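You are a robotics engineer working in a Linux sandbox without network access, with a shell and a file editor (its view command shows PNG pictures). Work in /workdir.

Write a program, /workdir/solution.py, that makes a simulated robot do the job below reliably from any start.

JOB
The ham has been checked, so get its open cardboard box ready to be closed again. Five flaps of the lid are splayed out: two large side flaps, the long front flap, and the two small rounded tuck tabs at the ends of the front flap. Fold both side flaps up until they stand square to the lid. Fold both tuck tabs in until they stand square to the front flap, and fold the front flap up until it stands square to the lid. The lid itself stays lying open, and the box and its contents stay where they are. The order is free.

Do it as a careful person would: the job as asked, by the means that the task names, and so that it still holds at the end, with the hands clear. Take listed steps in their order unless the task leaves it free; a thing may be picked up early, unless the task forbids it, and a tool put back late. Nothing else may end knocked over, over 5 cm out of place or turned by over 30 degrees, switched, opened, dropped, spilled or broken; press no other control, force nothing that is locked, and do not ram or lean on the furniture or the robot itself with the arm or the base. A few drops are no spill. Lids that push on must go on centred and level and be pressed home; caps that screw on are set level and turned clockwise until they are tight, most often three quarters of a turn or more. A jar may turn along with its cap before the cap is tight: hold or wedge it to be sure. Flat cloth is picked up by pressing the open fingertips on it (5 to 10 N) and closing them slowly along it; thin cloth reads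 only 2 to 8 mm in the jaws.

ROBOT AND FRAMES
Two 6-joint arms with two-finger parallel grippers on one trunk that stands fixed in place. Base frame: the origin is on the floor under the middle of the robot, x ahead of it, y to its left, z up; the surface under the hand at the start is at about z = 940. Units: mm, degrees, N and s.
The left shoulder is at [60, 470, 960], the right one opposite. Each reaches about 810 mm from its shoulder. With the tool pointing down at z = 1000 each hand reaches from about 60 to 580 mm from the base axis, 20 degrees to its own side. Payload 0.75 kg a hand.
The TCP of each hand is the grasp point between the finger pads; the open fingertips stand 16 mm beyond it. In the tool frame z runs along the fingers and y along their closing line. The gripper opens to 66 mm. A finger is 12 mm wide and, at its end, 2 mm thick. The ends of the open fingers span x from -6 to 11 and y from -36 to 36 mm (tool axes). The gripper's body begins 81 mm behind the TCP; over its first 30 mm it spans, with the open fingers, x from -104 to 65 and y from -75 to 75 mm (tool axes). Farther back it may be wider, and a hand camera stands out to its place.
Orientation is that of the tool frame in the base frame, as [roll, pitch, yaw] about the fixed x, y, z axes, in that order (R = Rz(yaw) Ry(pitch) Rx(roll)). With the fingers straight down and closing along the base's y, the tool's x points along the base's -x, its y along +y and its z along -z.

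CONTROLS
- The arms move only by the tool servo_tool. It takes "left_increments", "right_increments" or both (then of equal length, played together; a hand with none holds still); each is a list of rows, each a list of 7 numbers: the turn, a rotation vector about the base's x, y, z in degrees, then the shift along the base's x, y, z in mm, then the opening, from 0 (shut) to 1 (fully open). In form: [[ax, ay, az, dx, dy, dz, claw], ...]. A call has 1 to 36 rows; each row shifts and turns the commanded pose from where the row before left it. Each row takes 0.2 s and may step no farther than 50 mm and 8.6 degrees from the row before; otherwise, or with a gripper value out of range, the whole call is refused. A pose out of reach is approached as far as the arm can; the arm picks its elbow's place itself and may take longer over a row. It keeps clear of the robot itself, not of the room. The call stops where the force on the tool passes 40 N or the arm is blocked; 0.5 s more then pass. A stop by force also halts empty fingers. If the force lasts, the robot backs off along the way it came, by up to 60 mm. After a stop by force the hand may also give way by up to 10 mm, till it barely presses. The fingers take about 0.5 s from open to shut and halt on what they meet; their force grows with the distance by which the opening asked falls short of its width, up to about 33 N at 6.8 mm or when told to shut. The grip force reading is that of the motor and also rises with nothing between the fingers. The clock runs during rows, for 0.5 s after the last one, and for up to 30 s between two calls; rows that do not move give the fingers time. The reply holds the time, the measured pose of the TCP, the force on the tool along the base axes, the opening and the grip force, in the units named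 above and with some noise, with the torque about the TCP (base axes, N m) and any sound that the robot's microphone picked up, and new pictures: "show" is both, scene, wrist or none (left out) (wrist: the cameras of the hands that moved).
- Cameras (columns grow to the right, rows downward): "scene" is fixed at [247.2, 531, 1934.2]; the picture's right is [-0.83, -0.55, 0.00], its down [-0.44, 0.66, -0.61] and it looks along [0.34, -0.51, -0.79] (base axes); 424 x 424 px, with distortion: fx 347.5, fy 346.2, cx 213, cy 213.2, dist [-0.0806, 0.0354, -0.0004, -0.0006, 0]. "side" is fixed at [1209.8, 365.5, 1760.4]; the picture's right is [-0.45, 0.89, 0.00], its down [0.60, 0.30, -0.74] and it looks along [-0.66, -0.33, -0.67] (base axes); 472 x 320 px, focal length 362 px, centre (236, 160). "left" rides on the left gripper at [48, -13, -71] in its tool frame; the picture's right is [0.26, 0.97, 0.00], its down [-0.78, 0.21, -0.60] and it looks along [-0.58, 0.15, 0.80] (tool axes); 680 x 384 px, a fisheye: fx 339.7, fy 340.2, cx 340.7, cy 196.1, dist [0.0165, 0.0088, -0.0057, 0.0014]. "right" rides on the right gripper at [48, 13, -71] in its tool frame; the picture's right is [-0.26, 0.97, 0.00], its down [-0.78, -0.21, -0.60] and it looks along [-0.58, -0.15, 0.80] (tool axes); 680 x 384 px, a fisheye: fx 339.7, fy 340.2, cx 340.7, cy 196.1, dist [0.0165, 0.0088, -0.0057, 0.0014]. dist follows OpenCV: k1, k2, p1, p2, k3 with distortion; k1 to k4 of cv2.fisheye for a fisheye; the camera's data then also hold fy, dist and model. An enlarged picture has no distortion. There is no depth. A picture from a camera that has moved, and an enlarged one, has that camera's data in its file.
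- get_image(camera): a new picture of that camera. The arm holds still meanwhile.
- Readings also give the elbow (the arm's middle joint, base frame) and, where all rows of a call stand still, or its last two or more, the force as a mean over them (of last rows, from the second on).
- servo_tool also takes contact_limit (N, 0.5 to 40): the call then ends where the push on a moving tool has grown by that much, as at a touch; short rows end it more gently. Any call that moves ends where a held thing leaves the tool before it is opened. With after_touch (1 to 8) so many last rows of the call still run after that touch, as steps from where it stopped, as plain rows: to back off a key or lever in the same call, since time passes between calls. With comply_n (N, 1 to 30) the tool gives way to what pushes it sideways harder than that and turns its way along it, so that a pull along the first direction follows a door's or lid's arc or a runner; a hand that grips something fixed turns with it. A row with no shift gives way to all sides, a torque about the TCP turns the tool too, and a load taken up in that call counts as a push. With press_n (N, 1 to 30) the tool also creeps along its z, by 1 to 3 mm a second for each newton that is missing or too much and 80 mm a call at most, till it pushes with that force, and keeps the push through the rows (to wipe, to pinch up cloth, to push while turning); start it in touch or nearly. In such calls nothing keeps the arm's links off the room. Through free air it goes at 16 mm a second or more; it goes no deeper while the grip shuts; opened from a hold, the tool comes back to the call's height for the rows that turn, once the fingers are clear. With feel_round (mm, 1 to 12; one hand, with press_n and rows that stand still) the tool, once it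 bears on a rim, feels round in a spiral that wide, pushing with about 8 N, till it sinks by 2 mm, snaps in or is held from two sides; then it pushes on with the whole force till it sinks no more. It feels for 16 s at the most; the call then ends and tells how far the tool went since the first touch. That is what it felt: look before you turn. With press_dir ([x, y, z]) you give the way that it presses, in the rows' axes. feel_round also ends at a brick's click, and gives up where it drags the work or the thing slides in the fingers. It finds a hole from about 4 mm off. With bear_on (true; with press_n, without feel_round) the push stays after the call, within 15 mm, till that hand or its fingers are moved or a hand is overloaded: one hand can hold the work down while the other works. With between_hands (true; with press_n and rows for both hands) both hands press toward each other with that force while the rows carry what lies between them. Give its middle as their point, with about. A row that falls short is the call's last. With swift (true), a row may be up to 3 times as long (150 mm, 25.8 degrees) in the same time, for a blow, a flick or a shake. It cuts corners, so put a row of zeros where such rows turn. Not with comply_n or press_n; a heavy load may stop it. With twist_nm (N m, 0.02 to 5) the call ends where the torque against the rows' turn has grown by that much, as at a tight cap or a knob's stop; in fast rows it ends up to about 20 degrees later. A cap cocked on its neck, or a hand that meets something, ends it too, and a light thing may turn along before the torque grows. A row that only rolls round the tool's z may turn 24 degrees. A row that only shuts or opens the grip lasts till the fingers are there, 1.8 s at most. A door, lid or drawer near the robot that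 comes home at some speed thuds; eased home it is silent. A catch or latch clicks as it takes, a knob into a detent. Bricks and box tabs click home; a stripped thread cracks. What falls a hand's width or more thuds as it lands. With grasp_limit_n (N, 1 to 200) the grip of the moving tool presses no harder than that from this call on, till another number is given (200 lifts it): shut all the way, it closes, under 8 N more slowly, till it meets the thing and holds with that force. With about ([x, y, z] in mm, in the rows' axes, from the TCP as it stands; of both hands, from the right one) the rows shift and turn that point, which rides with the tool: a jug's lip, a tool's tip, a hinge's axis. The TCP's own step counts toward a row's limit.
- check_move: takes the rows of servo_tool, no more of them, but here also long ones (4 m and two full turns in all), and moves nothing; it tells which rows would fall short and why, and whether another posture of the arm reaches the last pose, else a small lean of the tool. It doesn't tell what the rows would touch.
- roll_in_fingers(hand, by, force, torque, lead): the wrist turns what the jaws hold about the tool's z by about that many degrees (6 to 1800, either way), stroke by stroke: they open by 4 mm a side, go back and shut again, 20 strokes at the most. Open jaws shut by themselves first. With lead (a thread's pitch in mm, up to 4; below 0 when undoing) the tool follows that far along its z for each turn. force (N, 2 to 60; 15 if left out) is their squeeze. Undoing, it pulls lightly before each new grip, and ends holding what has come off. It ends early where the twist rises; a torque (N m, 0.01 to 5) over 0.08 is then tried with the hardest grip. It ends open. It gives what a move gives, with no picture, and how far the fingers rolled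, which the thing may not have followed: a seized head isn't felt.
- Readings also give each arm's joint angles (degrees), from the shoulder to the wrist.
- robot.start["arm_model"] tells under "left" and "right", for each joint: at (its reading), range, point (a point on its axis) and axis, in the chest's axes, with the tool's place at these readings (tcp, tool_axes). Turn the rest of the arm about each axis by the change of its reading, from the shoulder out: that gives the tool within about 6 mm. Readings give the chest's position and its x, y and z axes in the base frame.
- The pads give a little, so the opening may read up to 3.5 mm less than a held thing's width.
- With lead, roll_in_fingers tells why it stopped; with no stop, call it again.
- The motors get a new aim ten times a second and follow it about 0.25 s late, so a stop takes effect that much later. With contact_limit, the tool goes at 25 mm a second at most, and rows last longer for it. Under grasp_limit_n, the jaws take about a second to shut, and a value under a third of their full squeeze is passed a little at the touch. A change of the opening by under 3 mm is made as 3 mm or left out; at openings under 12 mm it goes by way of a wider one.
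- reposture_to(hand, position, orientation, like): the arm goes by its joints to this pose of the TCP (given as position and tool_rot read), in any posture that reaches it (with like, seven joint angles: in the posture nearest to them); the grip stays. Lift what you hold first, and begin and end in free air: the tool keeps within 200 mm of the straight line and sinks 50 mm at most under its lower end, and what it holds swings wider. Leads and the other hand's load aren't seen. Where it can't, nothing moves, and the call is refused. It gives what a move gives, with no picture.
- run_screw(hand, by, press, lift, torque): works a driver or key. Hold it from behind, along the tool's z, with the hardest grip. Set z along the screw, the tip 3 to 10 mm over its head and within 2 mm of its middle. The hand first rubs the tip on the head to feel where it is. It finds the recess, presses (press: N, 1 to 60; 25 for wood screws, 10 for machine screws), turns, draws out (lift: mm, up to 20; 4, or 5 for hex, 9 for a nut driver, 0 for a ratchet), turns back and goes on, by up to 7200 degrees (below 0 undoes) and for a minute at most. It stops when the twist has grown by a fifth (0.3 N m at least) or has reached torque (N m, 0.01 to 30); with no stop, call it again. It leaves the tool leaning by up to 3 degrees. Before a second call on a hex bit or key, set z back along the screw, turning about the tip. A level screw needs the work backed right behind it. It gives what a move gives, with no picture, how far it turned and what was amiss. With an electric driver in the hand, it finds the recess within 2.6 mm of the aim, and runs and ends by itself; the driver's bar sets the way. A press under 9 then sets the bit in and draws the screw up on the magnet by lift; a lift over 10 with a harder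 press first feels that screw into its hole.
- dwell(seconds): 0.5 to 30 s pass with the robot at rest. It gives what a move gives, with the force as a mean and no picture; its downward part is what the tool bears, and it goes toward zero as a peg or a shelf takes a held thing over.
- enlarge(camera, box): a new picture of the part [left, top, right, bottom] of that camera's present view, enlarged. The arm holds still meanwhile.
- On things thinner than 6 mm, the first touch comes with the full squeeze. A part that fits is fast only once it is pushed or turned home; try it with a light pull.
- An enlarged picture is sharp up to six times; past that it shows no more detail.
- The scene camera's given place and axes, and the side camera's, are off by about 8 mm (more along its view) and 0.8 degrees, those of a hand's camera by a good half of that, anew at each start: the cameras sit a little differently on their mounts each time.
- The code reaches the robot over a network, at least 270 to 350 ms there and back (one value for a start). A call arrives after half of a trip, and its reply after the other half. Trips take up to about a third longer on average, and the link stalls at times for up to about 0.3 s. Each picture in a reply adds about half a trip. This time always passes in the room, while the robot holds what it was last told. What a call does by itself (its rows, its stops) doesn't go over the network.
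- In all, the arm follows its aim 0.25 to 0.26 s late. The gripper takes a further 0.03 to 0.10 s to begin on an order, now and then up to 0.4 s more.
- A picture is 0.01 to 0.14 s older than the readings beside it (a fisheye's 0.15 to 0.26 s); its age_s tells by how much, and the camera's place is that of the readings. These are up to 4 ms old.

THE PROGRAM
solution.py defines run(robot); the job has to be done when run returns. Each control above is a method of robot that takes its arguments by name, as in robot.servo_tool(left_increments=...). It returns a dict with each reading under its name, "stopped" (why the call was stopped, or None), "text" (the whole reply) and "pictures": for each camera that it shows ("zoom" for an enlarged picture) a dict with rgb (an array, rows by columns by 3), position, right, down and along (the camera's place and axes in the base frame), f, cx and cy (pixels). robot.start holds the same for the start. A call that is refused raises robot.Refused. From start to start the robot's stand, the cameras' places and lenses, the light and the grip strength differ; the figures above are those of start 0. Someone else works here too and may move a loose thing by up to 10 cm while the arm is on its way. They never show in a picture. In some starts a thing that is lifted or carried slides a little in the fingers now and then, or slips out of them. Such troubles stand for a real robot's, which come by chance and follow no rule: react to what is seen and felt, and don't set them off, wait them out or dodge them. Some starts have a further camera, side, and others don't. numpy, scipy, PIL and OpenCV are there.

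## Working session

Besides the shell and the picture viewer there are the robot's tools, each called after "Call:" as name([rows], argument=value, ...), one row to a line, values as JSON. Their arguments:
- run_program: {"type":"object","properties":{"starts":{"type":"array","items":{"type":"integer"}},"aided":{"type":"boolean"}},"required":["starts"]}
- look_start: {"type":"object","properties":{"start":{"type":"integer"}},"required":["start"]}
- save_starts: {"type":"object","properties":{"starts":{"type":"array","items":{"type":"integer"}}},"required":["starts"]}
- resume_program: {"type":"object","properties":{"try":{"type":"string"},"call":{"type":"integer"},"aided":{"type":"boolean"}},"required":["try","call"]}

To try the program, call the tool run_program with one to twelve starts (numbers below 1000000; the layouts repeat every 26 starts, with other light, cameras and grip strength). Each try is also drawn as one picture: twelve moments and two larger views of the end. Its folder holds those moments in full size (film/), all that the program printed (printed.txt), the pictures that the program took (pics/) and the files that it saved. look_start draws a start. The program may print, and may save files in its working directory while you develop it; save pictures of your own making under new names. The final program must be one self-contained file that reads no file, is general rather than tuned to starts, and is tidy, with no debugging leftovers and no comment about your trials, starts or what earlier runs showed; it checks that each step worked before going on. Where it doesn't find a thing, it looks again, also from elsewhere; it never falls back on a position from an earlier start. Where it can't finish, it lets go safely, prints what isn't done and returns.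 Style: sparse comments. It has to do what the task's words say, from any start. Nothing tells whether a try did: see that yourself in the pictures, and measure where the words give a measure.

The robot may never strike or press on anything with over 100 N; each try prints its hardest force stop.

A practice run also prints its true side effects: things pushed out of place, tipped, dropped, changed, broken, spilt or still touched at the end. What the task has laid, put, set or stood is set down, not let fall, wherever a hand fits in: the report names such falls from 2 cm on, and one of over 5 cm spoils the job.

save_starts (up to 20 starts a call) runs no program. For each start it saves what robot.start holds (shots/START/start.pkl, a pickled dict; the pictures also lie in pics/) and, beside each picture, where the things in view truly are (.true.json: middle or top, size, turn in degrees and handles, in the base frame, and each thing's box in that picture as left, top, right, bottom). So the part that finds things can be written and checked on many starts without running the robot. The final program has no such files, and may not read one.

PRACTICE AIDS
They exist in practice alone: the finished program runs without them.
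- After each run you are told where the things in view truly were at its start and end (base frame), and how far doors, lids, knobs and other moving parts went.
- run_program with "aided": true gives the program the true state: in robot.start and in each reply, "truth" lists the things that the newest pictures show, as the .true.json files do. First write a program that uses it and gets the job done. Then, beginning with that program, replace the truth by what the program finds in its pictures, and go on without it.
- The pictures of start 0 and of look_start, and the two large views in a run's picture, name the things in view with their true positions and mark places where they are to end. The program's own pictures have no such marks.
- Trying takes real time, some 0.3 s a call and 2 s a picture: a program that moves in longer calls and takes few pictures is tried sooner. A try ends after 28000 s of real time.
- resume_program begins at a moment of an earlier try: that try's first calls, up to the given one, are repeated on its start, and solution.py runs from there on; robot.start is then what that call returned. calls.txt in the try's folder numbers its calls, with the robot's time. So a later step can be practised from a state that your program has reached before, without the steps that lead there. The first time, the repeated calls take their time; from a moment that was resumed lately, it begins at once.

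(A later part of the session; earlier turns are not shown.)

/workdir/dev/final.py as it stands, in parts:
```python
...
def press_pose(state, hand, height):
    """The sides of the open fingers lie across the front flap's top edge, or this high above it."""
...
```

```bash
        self.state, self.calibrated = SPLAYED, False
        self.rest_slope, self.front_hand, self.pushes = None, None, {}

    def pose(self, hand):
        return self.arms[hand].pose(self.readings)

    def view(self, view, hand):
        return view_pose(view, hand, lid_frame(self.state)[0], self.state[3])

    def move(self, paths, step, rest=0):
        """Takes each hand through its poses from where it is measured to be. False if it was stopped."""
        rows = {hand: [] for hand in paths}
        for hand, path in paths.items():
            for (a, tool_a), (b, tool_b) in zip([self.pose(hand)] + path, path):
                turn = Rotation.from_matrix(tool_b @ tool_a.T).as_rotvec(degrees=True)
                count = int(max(np.linalg.norm(b - a) / step, np.linalg.norm(turn) / 7)) + 1
                rows[hand] += [(np.r_[turn, b - a] / count).tolist() + [1]] * count
        total = max(map(len, rows.values())) + rest
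        rows = {hand + '_increments': r + [STILL] * (total - len(r)) for hand, r in rows.items()}
        for first in range(0, total, 36):
            self.readings = self.robot.servo_tool(**{name: r[first:first + 36] for name, r in rows.items()})
            if self.readings['stopped']:
                return False
        return True

    def go(self, paths, step=35, slack=35, rest=0):
        """A move through free air, made up for if it falls short. False if a hand doesn't get there."""
        for _ in range(3):
            if self.move(paths, step, rest) and all(np.linalg.norm(self.pose(hand)[0] - path[-1][0]) < slack
                                                    for hand, path in paths.items()):
                return True
            paths = {hand: path[-1:] for hand, path in paths.items()}
        return False

    def creep(self, hand, point, goal, way):
        """Advances a point of the hand along the way, never backward, till it is level with the goal."""
        for _ in range(7):
            tcp, tool = self.pose(hand)
            gap = (goal - tcp - tool @ point) @ way
            if gap < 0.6 or not self.move({hand: [(tcp + way * min(0.9 * gap, 10), tool)]}, 3, rest=1):
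                break

    def withdraw(self, hand, shifts):
        tcp, tool = self.pose(hand)
        if not (self.go({hand: [(tcp + shift, tool) for shift in shifts]}, 25)
                and self.go({hand: [self.view(HOVER, hand)]})):
            raise Unfinished(f'the {hand} hand is blocked')

    def picture(self, data, camera):
        if camera in HANDS:
            fix, spreads = self.arms[camera].camera_fix(data, self.readings), ((3, 8), (1, 4))
        else:
            fix, spreads = self.fixes[camera], ((0.5, 5), (0.05, 0.7))
        return Picture(data, camera, self.readings, fix, spreads[self.calibrated])

    def photograph(self, camera):
        return self.picture(self.robot.get_image(camera=camera)['pictures'][camera], camera)

    def close_ups(self, camera):
        """Enlarged pictures of the lid's two ends."""
        whole = self.picture(self.robot.start['pictures'][camera], camera)
        origin, axes = lid_frame(self.state)
        for s in (1, -1):
            px = whole.project(origin + np.array(list(product((-130, 320), (180 * s, 420 * s), (0, 135)))) @ axes)
            low, high = np.clip([px.min(0), px.max(0)], 0, (whole.width, whole.height)).astype(int)
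            if (high - low).min() > 30:
                reply = self.robot.enlarge(camera=camera, box=[*low.tolist(), *high.tolist()])
                yield self.picture(reply['pictures']['zoom'], camera)

    def overviews(self):
        for camera in self.fixes:
            yield self.photograph(camera)
        self.go({hand: [view_pose(SURVEY, hand)] for hand in HANDS}, rest=1)
        for camera in [*self.fixes, *HANDS]:
            yield self.photograph(camera)

    def locate(self):
        for picture in self.overviews():
            fit = align([picture], search(picture, self.state))
            if fit.matched:
                self.state = fit.state
                return
        raise Unfinished('the box was not found')

    def calibrate(self, fit):
        by_camera = {camera: [p for p in fit.matched if p.camera == camera] for camera in [*HANDS, *self.fixes]}
        if all(len(by_camera[hand]) > 1 for hand in HANDS):
            for hand in HANDS:
                self.arms[hand].calibrate(by_camera[hand])
            self.fixes = {camera: by_camera[camera][0].fix for camera in self.fixes if by_camera[camera]}
            self.calibrated = True

    def look(self):
        """Measures the card. Where the pictures leave a doubt, seeks it anew and adds other views."""
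        for attempt in range(3):
            if attempt:
                self.locate()
            pictures = []
            for view in (OTHER_VIEWS if attempt else []) + USUAL_VIEWS:
                self.go({hand: [self.view(view, hand)] for hand in HANDS}, rest=1)
                pictures += [self.photograph(hand) for hand in HANDS]
            pictures += [picture for camera in self.fixes for picture in self.close_ups(camera)]
            if self.calibrated:
                fit = track(pictures, self.state, ROUGH if attempt else KNOWN)
            else:
                fit = track(pictures, align(pictures, self.state).state, ROUGH)
                if fit.sure:
                    self.calibrate(fit)
            if fit.sure and self.calibrated:
                self.state = fit.state
                return
        raise Unfinished('the flaps cannot be made out')

    def push(self, push, goal):
        """Swings the flap to the goal. Returns where the fingertip got to, or None if it never got to the flap."""
        state, hand, way = self.state, push.hand, push.way
        start, reached = state[ANGLE + push.flap], None
        tip, normal, _ = push.contact(state, goal)
        if not (self.go({hand: [push.pose(state, start, 22, 70)]})
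                and self.go({hand: [push.pose(state, start, 22, 60)]}, slack=10)):
            self.withdraw(hand, [-20 * self.pose(hand)[1][:, 2]])
            return None
        arc = [push.pose(state, angle) for angle in np.linspace(start + 10 * way, goal + 4 * way, 7)]
        if (self.move({hand: [push.pose(state, start, 22)]}, 20)
                and self.move({hand: arc[1:4]}, 15) and self.move({hand: arc[4:]}, 15)):
            self.creep(hand, push.fingertip, tip, normal)
            tcp, tool = self.pose(hand)
            reached = tcp + tool @ push.fingertip
            self.state = changed(state, ANGLE + push.flap, goal)
        self.withdraw(hand, [-18 * normal, -18 * normal - 70 * self.pose(hand)[1][:, 2]])
        return reached

    def press_lid(self):
        """Lays the lid down again by the front flap's top edge."""
        hand, lying = self.front_hand, changed(self.state, SLOPE, self.rest_slope)
        up = lid_frame(lying)[1][2]
        path = [press_pose(self.state, hand, 15), press_pose(lying, hand, 15)]
        if (self.go({hand: [press_pose(self.state, hand, 50)]})
                and self.go({hand: [press_pose(self.state, hand, 28)]}, slack=12) and self.move({hand: path}, 8)):
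            self.creep(hand, np.zeros(3), press_pose(lying, hand, 0)[0], -up)
        self.withdraw(hand, [45 * up])
        self.look()

    def lid_lifted(self):
        return self.state[SLOPE] < self.rest_slope - LID_LIFT

    def plan(self, flap):
        """The next push that the flap needs and its goal, or None."""
        angle = self.state[ANGLE + flap]
        way = INWARD if angle > SHORT else OUTWARD if angle < OVER else None
        if (KINDS[flap], way) not in PUSHES:
            return None
        hand = self.front_hand if flap == FRONT else PANELS[flap].split()[0]
        push = self.pushes.setdefault((flap, way), Push(flap, way, hand))
        if flap == FRONT and angle > 22:  # in stages, as the lid lifts with it
            return push, 35 if angle > 60 else 12
        return push, TARGET if push.proven else min(18, angle / 3)

    def fold(self, flaps):
        for _ in range(9):
            if FRONT in flaps and self.lid_lifted() and self.state[ANGLE + FRONT] <= 22:
                self.press_lid()
                continue
            plans = [plan for plan in map(self.plan, flaps) if plan]
            if not plans:
                break
            ends = [(push, self.push(push, goal)) for push, goal in plans]
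            self.look()
            for push, reached in ends:
                if reached is not None:
                    push.learn(self.state, reached)
        self.check(flaps)

    def check(self, flaps):
        faults = [f'the {PANELS[flap]} is {abs(angle):.0f} degrees off square'
                  for flap, angle in enumerate(self.state[ANGLE:]) if flap in flaps and abs(angle) > TOLERANCE]
        if self.state[SLOPE] < self.rest_slope - TOLERANCE:
            faults.append('the lid is not lying down')
        if faults:
            raise Unfinished(', '.join(faults))

    def work(self):
        self.locate()
        self.look()
        self.rest_slope = self.state[SLOPE]
        self.front_hand = 'left' if lid_frame(self.state)[0][1] > 0 else 'right'
        # The side flaps are out of the fingers' reach once the front is up; the tabs close outside them.
        for flaps in (SIDES, (FRONT,), TABS, (FRONT,)):
            self.fold(flaps)
        self.check((*SIDES, *TABS, FRONT))


def run(robot):
    job = Job(robot)
    try:
        job.work()
        print('All five flaps stand square and the lid lies open.')
    except (Unfinished, robot.Refused) as why:
        left = [PANELS[flap] for flap, angle in enumerate(job.state[ANGLE:]) if abs(angle) > TOLERANCE]
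        print(f'Not done: {why}. Still to fold: {", ".join(left) or "nothing"}.')
    job.go({hand: [tool_pose(robot.start, hand)] for hand in HANDS})
E
cat > dev/shim.py <<'E'


import pickle, time
np.set_printoptions(precision=1, suppress=True, linewidth=220)
_LOG = []
_look, _track, _push, _learn, _move, _run = Job.look, track, Job.push, Push.learn, Job.move, run
_VERB = open('verbose.txt', 'w')
def track(pictures, state, spread):
    f = _track(pictures, state, spread)
    _LOG.append({'pics': [(p.camera, p.data, {k: v for k, v in p.readings.items() if k not in ('pictures', 'text')}, p.fix, p.prior) for p in pictures], 'in': state, 'out': f.state})
    print('LOOK', f.state[:4].round(0), f.state[4:], 'found %.2f doubt %.2f matched %d/%d' % (f.found.min(), f.doubt.max(), len(f.matched), len(pictures)), '' if f.sure else 'UNSURE')
    return f
def _push2(self, push, goal):
    print('push', PANELS[push.flap], push.hand[0], 'goal %.1f' % goal, end='; '); print('PUSH', PANELS[push.flap], goal, file=_VERB)
    return _push(self, push, goal)
def _learn2(self, state, reached):
    _learn(self, state, reached)
    c, a, r, m = panel_frames(state)[self.flap]
    print('  lead %.1f a %.0f r %.0f' % (self.lead, (reached - c) @ a, (reached - c) @ r), '' if self.proven else 'UNPROVEN', end='')
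def _move2(self, paths, step, rest=0):
    ok = _move(self, paths, step, rest)
    for h, p in paths.items():
        print(h, self.readings['time'], p[-1][0], 'err', self.pose(h)[0] - p[-1][0], 'F', self.readings[h + '_contact_force'], self.readings['stopped'], file=_VERB)
    if not ok: print('STOP', self.readings['time'], self.readings['stopped'])
    return ok
Job.push, Push.learn, Job.move = _push2, _learn2, _move2
def run(robot):
    try:
        _run(robot)
    finally:
        _VERB.close()
        pickle.dump({'start': robot.start, 'looks': _LOG}, open('data.pkl', 'wb'))
E
cat dev/final.py dev/shim.py > solution.py; python -c "import ast;ast.parse(open('solution.py').read())"; awk 'length>120' dev/final.py; wc dev/final.py; python -m pyflakes dev/final.py 2>&1 | head
cd dev; cat > chk6.py <<'E'
import final as F, push2, numpy as np
from kin import report,home,lidframe
from chk3 import path
lid=lidframe(617,-50);st=np.r_[lid[0]+lid[1][:,0]*312.3,0,16.8,5,7,50,40,10.]
ang=dict(zip(push2.FLAPS,st[5:]))
for k,n in enumerate(push2.FLAPS):
  for h in F.HANDS:
    if k<4 and not n.startswith(h): continue
    for t in (60,10):
        a=push2.push_pose(lid,ang,n,F.HANDS[h],t,1,push2.IN[n.split()[-1]],-22,30);b=F.Push(k,1,h).pose(st,t,22,30)
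        print(n,h,t,abs(a[0]-b[0]).max().round(2),abs(a[1]-b[1]).max().round(4))
a=push2.press_pose(lid,ang,-1,5);b=F.press_pose(st,'right',5);print(abs(a[0]-b[0]).max(),abs(a[1]-b[1]).max())
for k in (0,1):
    a=push2.view_pose(lid,-1,k);b=F.view_pose(F.USUAL_VIEWS[1-k],'right',lid[0]);print(abs(a[0]-b[0]).max(),abs(a[1]-b[1]).max())
for lid in (lidframe(617,-50),lidframe(567,0)):
 for a in ((60,60,69),(0,60,15),(0,0,0)):
  ang={'left side':a[0],'right side':a[0],'left tab':a[1],'right tab':a[1],'front':a[2]}
  for h in ('left',):
    V=[F.view_pose(F.SURVEY,h)]+[F.view_pose(v,h,lid[0]) for v in F.OTHER_VIEWS+F.USUAL_VIEWS]
    for A,B in zip([V[-1]]+V,V): path(h,lid,ang,A,B,'');report(h,lid,ang,*B,home(h),'view')
E
python chk6.py
```

```text
  678  4344 33659 dev/final.py
python3.13: No module named pyflakes
left side left 60 0.0 0.0
left side left 10 0.0 0.0
right side right 60 0.0 0.0
right side right 10 0.0 0.0
left tab left 60 0.0 0.0
left tab left 10 0.0 0.0
right tab right 60 0.0 0.0
right tab right 10 0.0 0.0
front left 60 0.14 0.0
front left 10 0.0 0.0
front right 60 0.14 0.0
front right 10 0.0 0.0
0.6248100729164889 2.220446049250313e-16
0.0 1.9734873735188785e-09
0.0 1.5005816589308552e-09
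   path  {'left side': 153, 'left tab': 127, 'front': 184}
view           [ 330.  420. 1270.] [  5. -10.  59.   9. 118. -21.] e0 reach 554 table 312 lsi 353/392 lta 295/363 ffr 326/402 lli 412/460
   path  {'left side': 214, 'left tab': 168, 'front': 198}
view           [ 447.  350. 1210.] [ 13. -13.  85.  10.  67. -55.] e0 reach 483 table 239 lsi 214/294 lta 168/244 ffr 198/276 lli 274/355
   path  {'left side': 135, 'left tab': 123, 'front': 195}
view           [ 574.  430. 1182.] [  -6.   21.   45.   29.   91. -107.] e0 reach 580 table 209 lsi 135/218 lta 123/207 ffr 223/282 lli 237/319
   path  {'left side': 132, 'left tab': 112, 'front': 167}
view           [ 497.  260. 1200.] [28.  9. 58. -7. 82. -1.] e0 reach 557 table 239 lsi 184/252 lta 150/211 ffr 175/229 lli 219/302
   path  {'left side': 153, 'left tab': 127, 'front': 171}
view           [ 542.  335. 1205.] [ 13.  13.  51.   6.  84. -74.] e0 reach 570 table 232 lsi 153/228 lta 127/202 ffr 184/242 lli 215/300
   path  {'left side': 122, 'left tab': 89, 'front': 97}
view           [ 330.  420. 1270.] [  5. -10.  59.   9. 118. -21.] e0 reach 554 table 312 lsi 355/365 lta 300/334 ffr 299/334 lli 412/460
   path  {'left side': 198, 'left tab': 152, 'front': 154}
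view           [ 447.  350. 1210.] [ 13. -13.  85.  10.  67. -55.] e0 reach 483 table 239 lsi 198/277 lta 152/237 ffr 154/236 lli 274/355
   path  {'left side': 170, 'left tab': 120, 'front': 141}
view           [ 574.  430. 1182.] [  -6.   21.   45.   29.   91. -107.] e0 reach 580 table 209 lsi 173/234 lta 121/197 ffr 169/216 lli 237/319
   path  {'left side': 122, 'left tab': 84, 'front': 83}
view           [ 497.  260. 1200.] [28.  9. 58. -7. 82. -1.] e0 reach 557 table 239 lsi 126/205 lta 92/175 ffr 91/171 lli 219/302
   path  {'left side': 119, 'left tab': 87, 'front': 85}
view           [ 542.  335. 1205.] [ 13.  13.  51.   6.  84. -74.] e0 reach 570 table 232 lsi 122/200 lta 89/175 ffr 97/175 lli 215/300
   path  {'left side': 122, 'left tab': 105, 'front': 102}
view           [ 330.  420. 1270.] [  5. -10.  59.   9. 118. -21.] e0 reach 554 table 312 lsi 355/365 lta 321/343 ffr 317/339 lli 412/460
   path  {'left side': 198, 'left tab': 168, 'front': 165}
view           [ 447.  350. 1210.] [ 13. -13.  85.  10.  67. -55.] e0 reach 483 table 239 lsi 198/277 lta 168/250 ffr 165/247 lli 274/355
   path  {'left side': 170, 'left tab': 153, 'front': 151}
view           [ 574.  430. 1182.] [  -6.   21.   45.   29.   91. -107.] e0 reach 580 table 209 lsi 173/234 lta 165/219 ffr 168/216 lli 237/319
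   path  {'left side': 122, 'left tab': 96, 'front': 93}
view           [ 497.  260. 1200.] [28.  9. 58. -7. 82. -1.] e0 reach 557 table 239 lsi 126/205 lta 98/185 ffr 94/181 lli 219/302
   path  {'left side': 119, 'left tab': 97, 'front': 93}
view           [ 542.  335. 1205.] [ 13.  13.  51.   6.  84. -74.] e0 reach 570 table 232 lsi 122/200 lta 105/183 ffr 102/179 lli 215/300
   path  {'left side': 153, 'left tab': 127, 'front': 184}
view           [ 330.  420. 1270.] [  5. -10.  59.   9. 118. -21.] e0 reach 554 table 312 lsi 303/361 lta 252/332 ffr 287/370 lli 361/426
   path  {'left side': 214, 'left tab': 168, 'front': 198}
view           [ 397.  400. 1210.] [  3. -24.  94.  17.  71. -65.] e0 reach 454 table 239 lsi 214/294 lta 168/244 ffr 198/276 lli 274/355
   path  {'left side': 136, 'left tab': 125, 'front': 196}
view           [ 527.  480. 1185.] [ -14.   11.   59.   32.   91. -116.] e0 reach 555 table 212 lsi 136/219 lta 125/208 ffr 226/284 lli 239/321
   path  {'left side': 133, 'left tab': 113, 'front': 168}
view           [ 447.  310. 1200.] [25. -6. 75. -5. 78. -4.] e0 reach 513 table 239 lsi 184/252 lta 150/211 ffr 175/229 lli 219/302
   path  {'left side': 153, 'left tab': 127, 'front': 171}
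view           [ 492.  385. 1205.] [  7.  -1.  69.   9.  80. -80.] e0 reach 531 table 232 lsi 153/228 lta 127/202 ffr 184/242 lli 215/300
   path  {'left side': 122, 'left tab': 89, 'front': 97}
view           [ 330.  420. 1270.] [  5. -10.  59.   9. 118. -21.] e0 reach 554 table 312 lsi 292/318 lta 242/299 ffr 243/300 lli 361/426
   path  {'left side': 198, 'left tab': 152, 'front': 154}
view           [ 397.  400. 1210.] [  3. -24.  94.  17.  71. -65.] e0 reach 454 table 239 lsi 198/277 lta 152/237 ffr 154/236 lli 274/355
   path  {'left side': 170, 'left tab': 120, 'front': 141}
view           [ 527.  480. 1185.] [ -14.   11.   59.   32.   91. -116.] e0 reach 555 table 212 lsi 174/234 lta 121/198 ffr 171/217 lli 239/321
   path  {'left side': 122, 'left tab': 84, 'front': 83}
view           [ 447.  310. 1200.] [25. -6. 75. -5. 78. -4.] e0 reach 513 table 239 lsi 126/205 lta 92/175 ffr 91/171 lli 219/302
   path  {'left side': 119, 'left tab': 87, 'front': 85}
view           [ 492.  385. 1205.] [  7.  -1.  69.   9.  80. -80.] e0 reach 531 table 232 lsi 122/200 lta 89/175 ffr 97/175 lli 215/300
   path  {'left side': 122, 'left tab': 105, 'front': 102}
view           [ 330.  420. 1270.] [  5. -10.  59.   9. 118. -21.] e0 reach 554 table 312 lsi 292/318 lta 260/303 ffr 256/299 lli 361/426
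   path  {'left side': 198, 'left tab': 168, 'front': 165}
view           [ 397.  400. 1210.] [  3. -24.  94.  17.  71. -65.] e0 reach 454 table 239 lsi 198/277 lta 168/250 ffr 165/247 lli 274/355
   path  {'left side': 170, 'left tab': 154, 'front': 151}
view           [ 527.  480. 1185.] [ -14.   11.   59.   32.   91. -116.] e0 reach 555 table 212 lsi 174/234 lta 167/221 ffr 169/217 lli 239/321
   path  {'left side': 122, 'left tab': 96, 'front': 92}
view           [ 447.  310. 1200.] [25. -6. 75. -5. 78. -4.] e0 reach 513 table 239 lsi 126/205 lta 98/185 ffr 94/181 lli 219/302
   path  {'left side': 119, 'left tab': 97, 'front': 93}
view           [ 492.  385. 1205.] [  7.  -1.  69.   9.  80. -80.] e0 reach 531 table 232 lsi 122/200 lta 105/183 ffr 102/179 lli 215/300
```

Call:
run_program(starts=[104])

```text
start 104: the program ran to its end; ended at 330 s after 191 calls; force stops 0; side effects: none; picture: runs/014_start104/film.png
truly, at the start (base frame, mm): near side flap middle [762.0, 353.0, 1071.0], turned to 60.1 degrees (shut 0.0, open 80.0); far side flap middle [762.0, -353.0, 1071.0], turned to 60.1 degrees (shut 0.0, open 80.0); near tuck tab middle [561.0, 353.0, 1023.0], turned to 60.0 degrees (shut 0.0, open 80.0); far tuck tab middle [561.0, -353.0, 1023.0], turned to 60.0 degrees (shut 0.0, open 80.0); front flap middle [552.0, 0.0, 999.0], turned to 20.8 degrees (shut 90.0, open 21.0)
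truly, at the end (base frame, mm): near side flap middle [753.0, 299.0, 1100.0], turned to -0.3 degrees (shut 0.0, open 80.0); far side flap middle [753.0, -299.0, 1100.0], turned to -0.4 degrees (shut 0.0, open 80.0); near tuck tab middle [646.0, 310.0, 1064.0], turned to -0.8 degrees (shut 0.0, open 80.0); far tuck tab middle [646.0, -310.0, 1064.0], turned to -0.4 degrees (shut 0.0, open 80.0); front flap middle [598.0, 0.0, 1056.0], turned to 89.1 degrees (shut 90.0, open 21.0)
truly, parts that move: near side flap turns from 0 (shut) to 80 (open) degrees: 60.1 at the start, -0.3 to 60.1 on the way, -0.3 at the end; far side flap turns from 0 (shut) to 80 (open) degrees: 60.1 at the start, -0.4 to 60.3 on the way, -0.4 at the end; near tuck tab turns from 0 (shut) to 80 (open) degrees: 60 at the start, -0.8 to 60.3 on the way, -0.8 at the end; far tuck tab turns from 0 (shut) to 80 (open) degrees: 60 at the start, -0.4 to 60.3 on the way, -0.4 at the end; front flap turns from 90 (shut) to 21 (open) degrees: 20.8 at the start, 20.8 to 89.1 on the way, 89.1 at the end; box lid turns from 0 (shut) to 197 (open) degrees: 196.8 at the start, 189.1 to 197.3 on the way, 197.1 at the end; packing top drawer slides from 0 (shut) to 410 (open) mm: 0 at the start, 0 to 0 on the way, 0 at the end
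LOOK [ 919.   -1. 1087.   -0.] [17.  60.3 60.5 59.6 59.7 69.7] found 0.84 doubt 0.44 matched 8/8 
push left side flap l goal 18.0; push right side flap r goal 18.0; LOOK [ 919.   -0. 1087.   -0.] [15.9 20.1 20.9 59.9 59.8 69.8] found 0.83 doubt 0.43 matched 8/8 
  lead 2.2 a 77 r 98   lead 3.0 a 75 r 94 push left side flap l goal 0.4; push right side flap r goal 0.4; LOOK [ 919.   -0. 1088.   -0.] [15.9 -0.7 -0.6 60.2 60.1 69.9] found 0.86 doubt 0.41 matched 8/8 
  lead 0.3 a 77 r 92   lead 1.1 a 75 r 88 push front flap l goal 35.0; LOOK [ 919.   -0. 1087.   -0.] [ 9.9 -0.5 -0.3 60.2 60.4 53.2] found 0.85 doubt 0.31 matched 8/8 
  lead 2.8 a 200 r 87 push front flap l goal 12.0; LOOK [ 918.   -0. 1088.   -0.] [ 9.3 -0.8 -0.4 60.1 60.  11.3] found 0.83 doubt 0.34 matched 8/8 
  lead 0.0 a 202 r 99 LOOK [ 918.   -1. 1088.   -0.] [17.5 -0.8 -0.5 60.1 60.  12.4] found 0.83 doubt 0.39 matched 8/8 
push front flap l goal 0.4; LOOK [ 918.   -1. 1088.   -0.] [17.2 -0.8 -0.5 60.2 60.   0.2] found 0.86 doubt 0.36 matched 8/8 
  lead -0.2 a 200 r 102 push left tuck tab l goal 18.0; push right tuck tab r goal 18.0; LOOK [ 918.   -1. 1088.   -0.] [17.2 -0.8 -0.5 19.  18.2  0.2] found 0.86 doubt 0.29 matched 8/8 
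  lead 1.2 a 50 r 85   lead 0.4 a 51 r 83 push left tuck tab l goal 0.4; push right tuck tab r goal 0.4; LOOK [ 918.   -1. 1088.   -0.] [17.1 -0.7 -0.8 -0.7 -0.2  0.2] found 0.80 doubt 0.31 matched 8/8 
  lead -0.6 a 52 r 83   lead 0.1 a 52 r 83 All five flaps stand square and the lid lies open.
```

View /workdir/runs/014_start104/film.png

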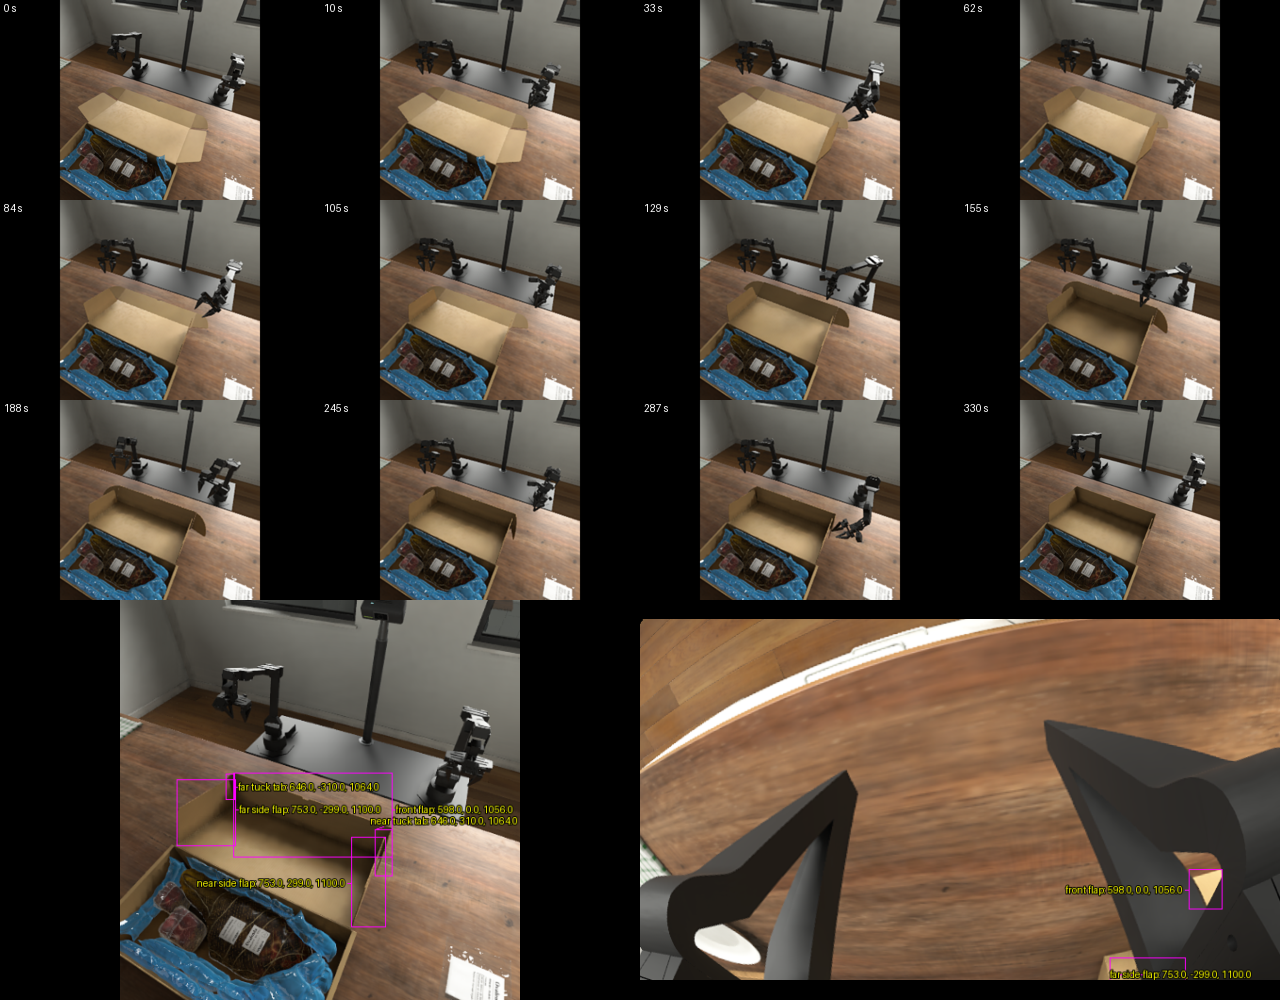

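```bash
cd /workdir && cat runs/014_start104/verbose.txt | cut -c1-130
```

```text
left 4.5 [ 502.6  292.6 1205.2] err [-2.   1.  -4.3] F [-16.3, 8.2, -14.6] None
right 4.5 [ 508.1 -327.3 1205.2] err [-1.  -2.2 -4.6] F [-13.9, -4.6, -12.6] None
left 8.2 [ 547.   368.  1210.2] err [ 2.8 -1.6 -0. ] F [-21.2, 2.6, -19.6] None
right 8.2 [ 553.7 -401.9 1210.2] err [1.  3.3 1.3] F [-20.7, 0.4, -18.7] None
PUSH left side flap 18
left 20.5 [ 633.   452.3 1098.2] err [-3.4 -5.9 -5.2] F [4.3, 0.9, 6.2] None
left 21.5 [ 638.3  444.2 1095.4] err [-0.5  1.7 -6.3] F [-20.5, -6.9, -4.5] None
left 23.1 [ 669.6  395.9 1078.6] err [-1.1  0.4  1.1] F [-21.2, -3.1, -2.5] None
left 25.1 [ 657.5  365.8 1115. ] err [  8.5   2.2 -16.1] F [24.4, 3.9, 2.4] None
left 27.3 [ 649.9  323.8 1134.8] err [2.  0.3 4.6] F [23.4, -0.4, 4.7] None
left 28.7 [ 651.4  318.9 1141. ] err [-0.6 -0.5 -2.3] F [11.1, 0.8, -1.7] None
left 29.9 [ 650.7  317.7 1138.9] err [-0.   0.7  0.1] F [10.5, 0.8, -0.4] None
left 31.1 [ 650.6  317.8 1139.3] err [-0.1  0.2  0.2] F [7.9, 1.1, -2.7] None
left 32.7 [ 603.3  375.2 1163.9] err [ 1.9 -2.7  6.3] F [19.5, -0.6, 5.7] None
left 36.5 [ 547.3  386.6 1206.2] err [-2.9  5.9 12.1] F [-15.3, 1.1, -17.7] None
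PUSH right side flap 18
right 40.7 [ 627.9 -450.4 1097.8] err [-4.5  6.7  1.8] F [2.7, -0.9, 5.5] None
right 41.7 [ 633.2 -442.3 1095. ] err [ 0.  -1.7  0.2] F [4.2, -2.0, 5.7] None
right 43.3 [ 665.  -394.3 1078.4] err [-1.9 -0.4 -6.4] F [-20.4, 2.8, -2.4] None
right 45.3 [ 653.3 -364.  1114.9] err [  9.5  -1.6 -17.3] F [24.2, -4.9, 0.7] None
right 47.5 [ 646.2 -321.9 1134.8] err [1.9 1.  0.8] F [21.6, -0.4, 3.2] None
right 48.9 [ 647.6 -315.5 1137.2] err [-0.7  0.  -2.7] F [11.5, -1.6, -1.4] None
right 50.1 [ 646.8 -314.3 1134.9] err [ 0.1 -0.2  0.1] F [11.3, -0.6, -0.5] None
right 51.8 [ 599.2 -370.9 1160.3] err [2.2 1.7 8.2] F [16.8, 0.9, 4.6] None
right 55.6 [ 542.8 -383.4 1206.2] err [-5.1 -7.1 10.6] F [-14.1, -0.8, -16.3] None
left 58.4 [ 501.8  311.8 1201.2] err [ 3.4 -4.  -4. ] F [19.7, -5.3, 15.2] None
right 58.4 [ 498.2 -308.2 1201.2] err [ 4.4  3.4 -4. ] F [18.2, 6.0, 11.2] None
left 62.1 [ 547.3  386.6 1206.2] err [-7.4  2.4  6.6] F [-11.4, 0.0, -9.1] None
right 62.1 [ 542.8 -383.4 1206.2] err [-7.2 -1.9  8.7] F [-15.7, -0.1, -12.9] None
PUSH left side flap 0.4
left 72.9 [ 603.3  378.1 1164.9] err [  4.3  -0.4 -18. ] F [20.0, 2.8, 6.0] None
left 73.9 [ 610.3  372.5 1160.5] err [-3.2  0.3  2.5] F [-10.0, -0.1, -8.3] None
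left 75.5 [ 652.3  338.8 1133.9] err [-5.2 -1.4  7.9] F [-20.2, 1.6, -7.5] None
left 77.0 [ 649.6  312.6 1142.2] err [ 4.5 -0.9 -7.6] F [-4.2, 2.1, -3.1] None
left 78.5 [ 648.5  286.9 1143.6] err [ 5.1 -1.1 -6.7] F [14.0, -1.2, -0.1] None
left 80.0 [ 653.5  280.5 1136.9] err [-1.8  0.5 -0.7] F [3.4, 1.5, -3.5] None
left 81.2 [ 651.7  279.8 1136.2] err [-0.3  0.6  0.2] F [3.2, 1.4, -3.9] None
left 82.4 [ 651.4  279.8 1136.5] err [0.  0.1 0.9] F [6.3, 0.0, -1.9] None
left 84.0 [ 598.7  329.4 1170.6] err [ 2.9 -3.6  7.1] F [18.3, -3.3, 7.1] None
left 87.8 [ 545.6  386.7 1211.4] err [-3.7  8.1 12.8] F [-21.0, 1.5, -20.2] None
PUSH right side flap 0.4
right 91.6 [ 599.6 -376.5 1164.4] err [  5.2   3.  -15.7] F [18.3, -2.6, 5.8] None
right 92.6 [ 606.7 -370.9 1160. ] err [-0.5  3.2 -0.8] F [18.4, -1.2, 5.8] None
right 94.0 [ 648.8 -337.4 1133.6] err [-8.4 -1.8 12.7] F [-16.7, -1.5, -5.5] None
right 95.6 [ 646.3 -310.4 1142.3] err [ 3.6 -0.1 -7.7] F [-0.7, -1.9, -2.2] None
right 97.0 [ 645.4 -283.9 1143.6] err [  4.6  -0.6 -11.8] F [14.0, 2.4, 1.6] None
right 98.6 [ 650.  -277.5 1131.9] err [-1.7  0.2  0.3] F [-3.4, -2.0, -7.5] None
right 99.8 [ 648.3 -276.6 1132.2] err [-0.2 -0.3  0.5] F [-1.1, -2.3, -5.5] None
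right 101.4 [ 595.  -325.7 1166.4] err [4.1 2.7 8.4] F [16.5, 3.6, 4.6] None
right 105.2 [ 541.4 -383.3 1211.4] err [-6.9 -7.1 14.5] F [-19.9, -1.9, -19.2] None
left 108.0 [ 500.2  311.9 1206.4] err [ 6.1 -2.1 -7.8] F [19.1, -5.2, 13.5] None
right 108.0 [ 496.8 -308.1 1206.4] err [ 7.2  2.  -8.8] F [18.1, 5.9, 13.0] None
left 111.8 [ 545.6  386.7 1211.4] err [-7.7  1.6  6.2] F [-21.3, 0.9, -20.6] None
right 111.8 [ 541.4 -383.3 1211.4] err [-6.7 -0.9  8.5] F [-18.8, -0.4, -17.3] None
PUSH front flap 35
left 121.4 [ 440.6  209.8 1036.1] err [ -5.2 -12.6  10.2] F [1.8, -1.3, 6.4] None
left 122.4 [ 450.2  208.9 1033.3] err [-4.5 -0.9 -5.8] F [-9.3, 9.8, -0.2] None
left 124.0 [ 507.6  203.3 1016.7] err [ 0.5  0.1 -1.7] F [-11.3, 8.5, 1.0] None
left 125.6 [ 517.4  203.3 1058.3] err [  4.5   0.5 -16.4] F [-2.4, -1.1, -8.1] None
left 127.6 [ 536.7  203.2 1097.3] err [-0.1  0.8 10.4] F [-10.2, 6.3, -8.1] None
left 129.2 [ 464.9  210.5 1128.5] err [7.6 0.4 2.7] F [12.3, -10.1, 3.8] None
left 131.4 [ 545.6  386.7 1212.2] err [-2.8 11.3  0. ] F [-18.9, 0.8, -17.2] None
left 134.2 [ 500.2  312.  1207.2] err [ 8.5 -1.8 -6.3] F [18.3, -5.6, 14.3] None
right 134.2 [ 496.7 -308.  1207.2] err [ 6.6  1.5 -9.8] F [16.4, 5.0, 11.4] None
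left 137.9 [ 545.6  386.7 1212.2] err [-7.4  1.5  6.9] F [-23.0, 0.5, -20.6] None
right 137.9 [ 541.2 -383.3 1212.2] err [-7.6 -0.9  8.5] F [-19.0, -0.1, -17.8] None
PUSH front flap 12
left 147.6 [ 455.7  209.8 1134.1] err [-0.5 -7.2  8.7] F [6.0, -5.6, 6.3] None
left 148.7 [ 463.9  208.9 1128.6] err [-4.6 -1.7  4. ] F [-2.2, 1.2, 3.2] None
left 150.3 [ 513.7  203.4 1095.5] err [-1.8  2.2 -7.9] F [-12.9, 8.5, -4.7] None
left 152.3 [ 540.9  203.2 1138. ] err [ 1.4 -1.1 -1.5] F [-15.4, 10.3, -9.4] None
left 154.1 [ 578.   203.  1162.8] err [ 1.2  1.4 -0.4] F [-20.9, 11.0, -13.3] None
left 155.5 [ 584.4  204.4 1164.5] err [0.7 0.1 0.1] F [-22.0, 11.7, -14.2] None
left 157.1 [ 516.2  209.8 1204.3] err [ 10.2  -1.  -10.2] F [17.2, -10.8, 10.6] None
left 159.1 [ 531.7  387.5 1235.6] err [-6.5  8.3  7.9] F [-19.4, 1.6, -19.5] None
left 161.9 [ 492.9  312.1 1238.5] err [ 7.3 -1.8 -7.4] F [19.9, -6.8, 17.6] None
right 161.9 [ 489.5 -307.9 1238.5] err [ 4.2  0.2 -6.8] F [-6.4, -4.4, -13.3] None
left 165.8 [ 531.7  387.5 1235.6] err [-7.5  1.3  7.5] F [-13.4, 0.2, -13.2] None
right 165.8 [ 529.2 -383.7 1237.6] err [-5.2  0.1  7.3] F [-19.5, -0.7, -20.4] None
left 176.7 [ 574.2  201.5 1219.7] err [-4.3 -7.   3. ] F [-14.0, 13.3, -9.5] None
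left 177.7 [ 577.8  201.5 1198. ] err [-1.  -2.3  7.9] F [0.1, 0.3, 3.4] None
left 180.4 [ 569.9  201.6 1138.8] err [  5.3  -3.8 -19.2] F [16.1, -11.7, 3.2] None
left 181.8 [ 562.1  197.9 1162.6] err [ 0.1  0.1 -7.5] F [2.0, -0.1, -8.6] None
left 185.2 [ 529.2  387.6 1237.6] err [ 0.3 12.6 16. ] F [-20.5, 0.7, -22.2] None
left 188.0 [ 491.8  312.  1242.3] err [ 7.6 -0.2 -6.9] F [17.6, -4.9, 14.5] None
right 188.0 [ 488.2 -308.  1242.3] err [ 5.7  1.5 -9.5] F [9.9, 2.2, 4.9] None
left 191.9 [ 529.2  387.6 1237.6] err [-8.9  0.9  7.8] F [-14.4, -0.6, -13.9] None
right 191.9 [ 526.6 -383.9 1239.8] err [-6.7 -1.3  9. ] F [-14.5, -0.1, -13.9] None
PUSH front flap 0.4
left 201.3 [ 497.9  209.3 1148.5] err [-1.6 -3.4  9.2] F [2.7, -4.1, 6.2] None
left 202.3 [ 506.   208.4 1142.8] err [-2.7 -3.5 -1.7] F [-6.7, 3.7, -0.2] None
left 203.9 [ 555.1  202.9 1108.6] err [-1.2  0.9 -4.8] F [-15.3, 10.1, -5.8] None
left 205.3 [ 572.4  202.8 1118.7] err [ 1.3 -1.1 -1. ] F [-15.4, 9.8, -7.4] None
left 206.8 [ 588.2  202.7 1125.9] err [-0.4 -1.  -0.1] F [-17.1, 10.4, -9.2] None
left 208.4 [ 594.4  201.7 1128. ] err [-0.2  0.5 -0.1] F [-18.7, 10.5, -10.0] None
left 209.6 [ 595.1  202.2 1128.2] err [ 0.6  0.1 -0.1] F [-19.3, 11.1, -9.8] None
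left 211.2 [ 522.6  208.  1164.2] err [ 9.4 -1.8 -8.6] F [16.2, -10.3, 5.3] None
left 213.2 [ 547.4  386.5 1203.9] err [-5.6  9.2  5.8] F [-19.0, 1.1, -16.4] None
left 216.0 [ 502.   311.8 1198.9] err [ 7.4 -1.1 -6.5] F [17.1, -5.1, 10.4] None
right 216.0 [ 498.5 -308.2 1198.9] err [ 3.4  1.9 -7.9] F [15.8, 4.5, 12.2] None
left 219.8 [ 547.4  386.5 1203.9] err [-7.1  1.9  7.4] F [-21.7, 0.5, -19.0] None
right 219.8 [ 543.1 -383.4 1203.9] err [-4.9 -0.6  6.8] F [-17.9, 0.3, -16.5] None
PUSH left tuck tab 18
left 231.8 [ 556.5  455.3 1057.5] err [ -3.2  -6.8 -14.2] F [16.7, 2.7, 0.1] None
left 232.9 [ 563.9  450.  1053.4] err [-4.5 -1.1  6.7] F [-13.4, -5.1, -1.8] None
left 234.5 [ 608.4  418.2 1028.7] err [-1.   1.6  0.3] F [-15.9, -1.0, -0.7] None
left 236.1 [ 644.5  397.2 1040.1] err [ 1.5  1.5 -1.1] F [-18.1, -1.6, -2.4] None
left 237.5 [ 667.6  371.7 1047.4] err [ 2.   1.2 -0.9] F [-21.8, -0.4, -4.0] None
left 238.9 [ 671.3  367.3 1047. ] err [-0.8 -0.6  0.2] F [-22.3, -0.9, -2.4] None
left 240.5 [ 624.1  430.3 1077.8] err [  8.2  -1.6 -14.6] F [20.9, 3.3, 2.1] None
left 245.0 [ 546.9  386.5 1205.5] err [9.1 6.9 6.5] F [-2.3, 1.0, -10.9] None
PUSH right tuck tab 18
right 249.8 [ 551.7 -452.5 1057.7] err [-0.2  7.  -8.1] F [15.1, -2.9, 0.0] None
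right 250.8 [ 559.2 -447.2 1053.6] err [-0.9  0.6  5.1] F [8.9, -1.7, 2.1] None
right 252.4 [ 604.  -415.8 1028.8] err [-5.9 -1.9  2.2] F [-14.4, 0.3, 0.2] None
right 254.2 [ 640.1 -395.2 1040.1] err [ 1.3 -2.4 -2.4] F [-16.4, 2.2, -2.7] None
right 255.6 [ 663.3 -370.  1047.4] err [ 0.5 -0.6 -1.2] F [-18.6, 0.3, -2.8] None
right 257.0 [ 665.6 -365.1 1046.7] err [-1.   1.1  0.5] F [-19.7, -1.0, -3.2] None
right 258.6 [ 617.7 -427.4 1077.9] err [  8.5   1.  -14.1] F [19.9, -2.3, 0.1] None
right 263.0 [ 542.5 -383.5 1205.5] err [ 6.2 -5.   1. ] F [-0.9, -0.3, -9.3] None
left 265.8 [ 501.5  311.8 1200.5] err [-0.2 -3.2  5. ] F [18.1, -6.1, 14.8] None
right 265.8 [ 497.9 -308.2 1200.5] err [-1.8  1.6  8.7] F [8.5, 3.7, 1.0] None
left 269.6 [ 546.9  386.5 1205.5] err [-8.   2.5  5.1] F [-21.4, 0.3, -18.7] None
right 269.6 [ 542.5 -383.5 1205.5] err [-6.3 -0.8  8.9] F [-18.5, 1.3, -16.6] None
PUSH left tuck tab 0.4
left 281.2 [ 622.5  434.5 1078.8] err [-4.5 -5.7 -2. ] F [3.9, 0.9, 5.8] None
left 282.4 [ 628.3  427.8 1074.2] err [-1.7  0.1 -6.7] F [-18.5, -5.6, -4.0] None
left 283.8 [ 663.2  387.6 1046.5] err [-1.3  2.3 -0.3] F [-21.9, -2.4, -3.2] None
left 285.4 [ 671.3  363.8 1049. ] err [2.3 1.9 0.1] F [-23.1, -0.7, -5.5] None
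left 286.9 [ 676.7  347.4 1050.7] err [ 0.6 -0.2  0.1] F [-24.3, -1.5, -4.9] None
left 288.2 [ 677.3  342.1 1050.8] err [-0.8 -0.7 -0.2] F [-20.7, 0.5, -3.6] None
left 289.9 [ 640.9  409.3 1084.5] err [  8.   -1.5 -16. ] F [24.5, 4.5, 2.8] None
left 294.7 [ 546.8  386.6 1205.9] err [ 5.9  4.1 13.6] F [13.2, 0.8, 7.5] None
PUSH right tuck tab 0.4
right 299.2 [ 618.3 -432.3 1079. ] err [-3.8  7.   2.1] F [2.9, -0.6, 5.8] None
right 300.2 [ 624.2 -425.6 1074.4] err [-0.6  0.7  0.1] F [2.9, -0.1, 5.7] None
right 301.6 [ 659.4 -385.7 1046.6] err [-2.4 -2.  -5.8] F [-19.3, 0.4, -2.7] None
right 303.2 [ 667.2 -362.4 1049. ] err [ 1.9 -2.3 -0.9] F [-19.6, 1.5, -3.7] None
right 304.6 [ 672.7 -346.7 1050.7] err [ 0.7 -0.7  0.1] F [-22.5, 0.8, -4.9] None
right 306.1 [ 673.5 -341.5 1050.8] err [-0.9  0.8 -0.1] F [-17.4, -0.9, -2.3] None
right 307.7 [ 636.1 -408.  1084.7] err [  6.5   2.7 -16.3] F [21.8, -1.9, 1.9] None
right 312.1 [ 542.5 -383.4 1205.9] err [ 4.8 -6.   7.7] F [24.9, 0.6, 18.9] None
left 314.9 [ 501.4  311.8 1200.9] err [ 0.3 -2.   2.9] F [19.1, -5.3, 14.6] None
right 314.9 [ 497.9 -308.2 1200.9] err [-2.2  2.3  3.7] F [18.0, 6.0, 14.4] None
left 318.6 [ 546.8  386.6 1205.9] err [-7.1  0.8  6. ] F [-20.1, 0.4, -17.3] None
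right 318.6 [ 542.5 -383.4 1205.9] err [-6.2 -1.2  7.8] F [-17.8, 0.0, -17.2] None
left 329.6 [ 300.3  469.7 1157.5] err [5.4 3.7 3.1] F [12.1, -0.6, 9.5] None
right 329.6 [ 300.9 -469.8 1158.1] err [ 4.5 -2.8  5.3] F [11.8, 1.0, 9.0] None
```

```bash
cd /workdir && python - <<'E'
s=open('dev/final.py').read()
s=s.replace("path = [press_pose(self.state, hand, 15), press_pose(lying, hand, 15)]","path = [press_pose(self.state, hand, 22), press_pose(lying, hand, 22)]")
open('dev/final.py','w').write(s)
E
cat > dev/noside.py <<'E'
_run3 = run
def run(robot):
    robot.start['pictures'].pop('side', None)
    print(list(robot.start['pictures']))
    _run3(robot)
E
cat dev/final.py dev/shim.py dev/noside.py > solution.py
```

```text
(no output)
```

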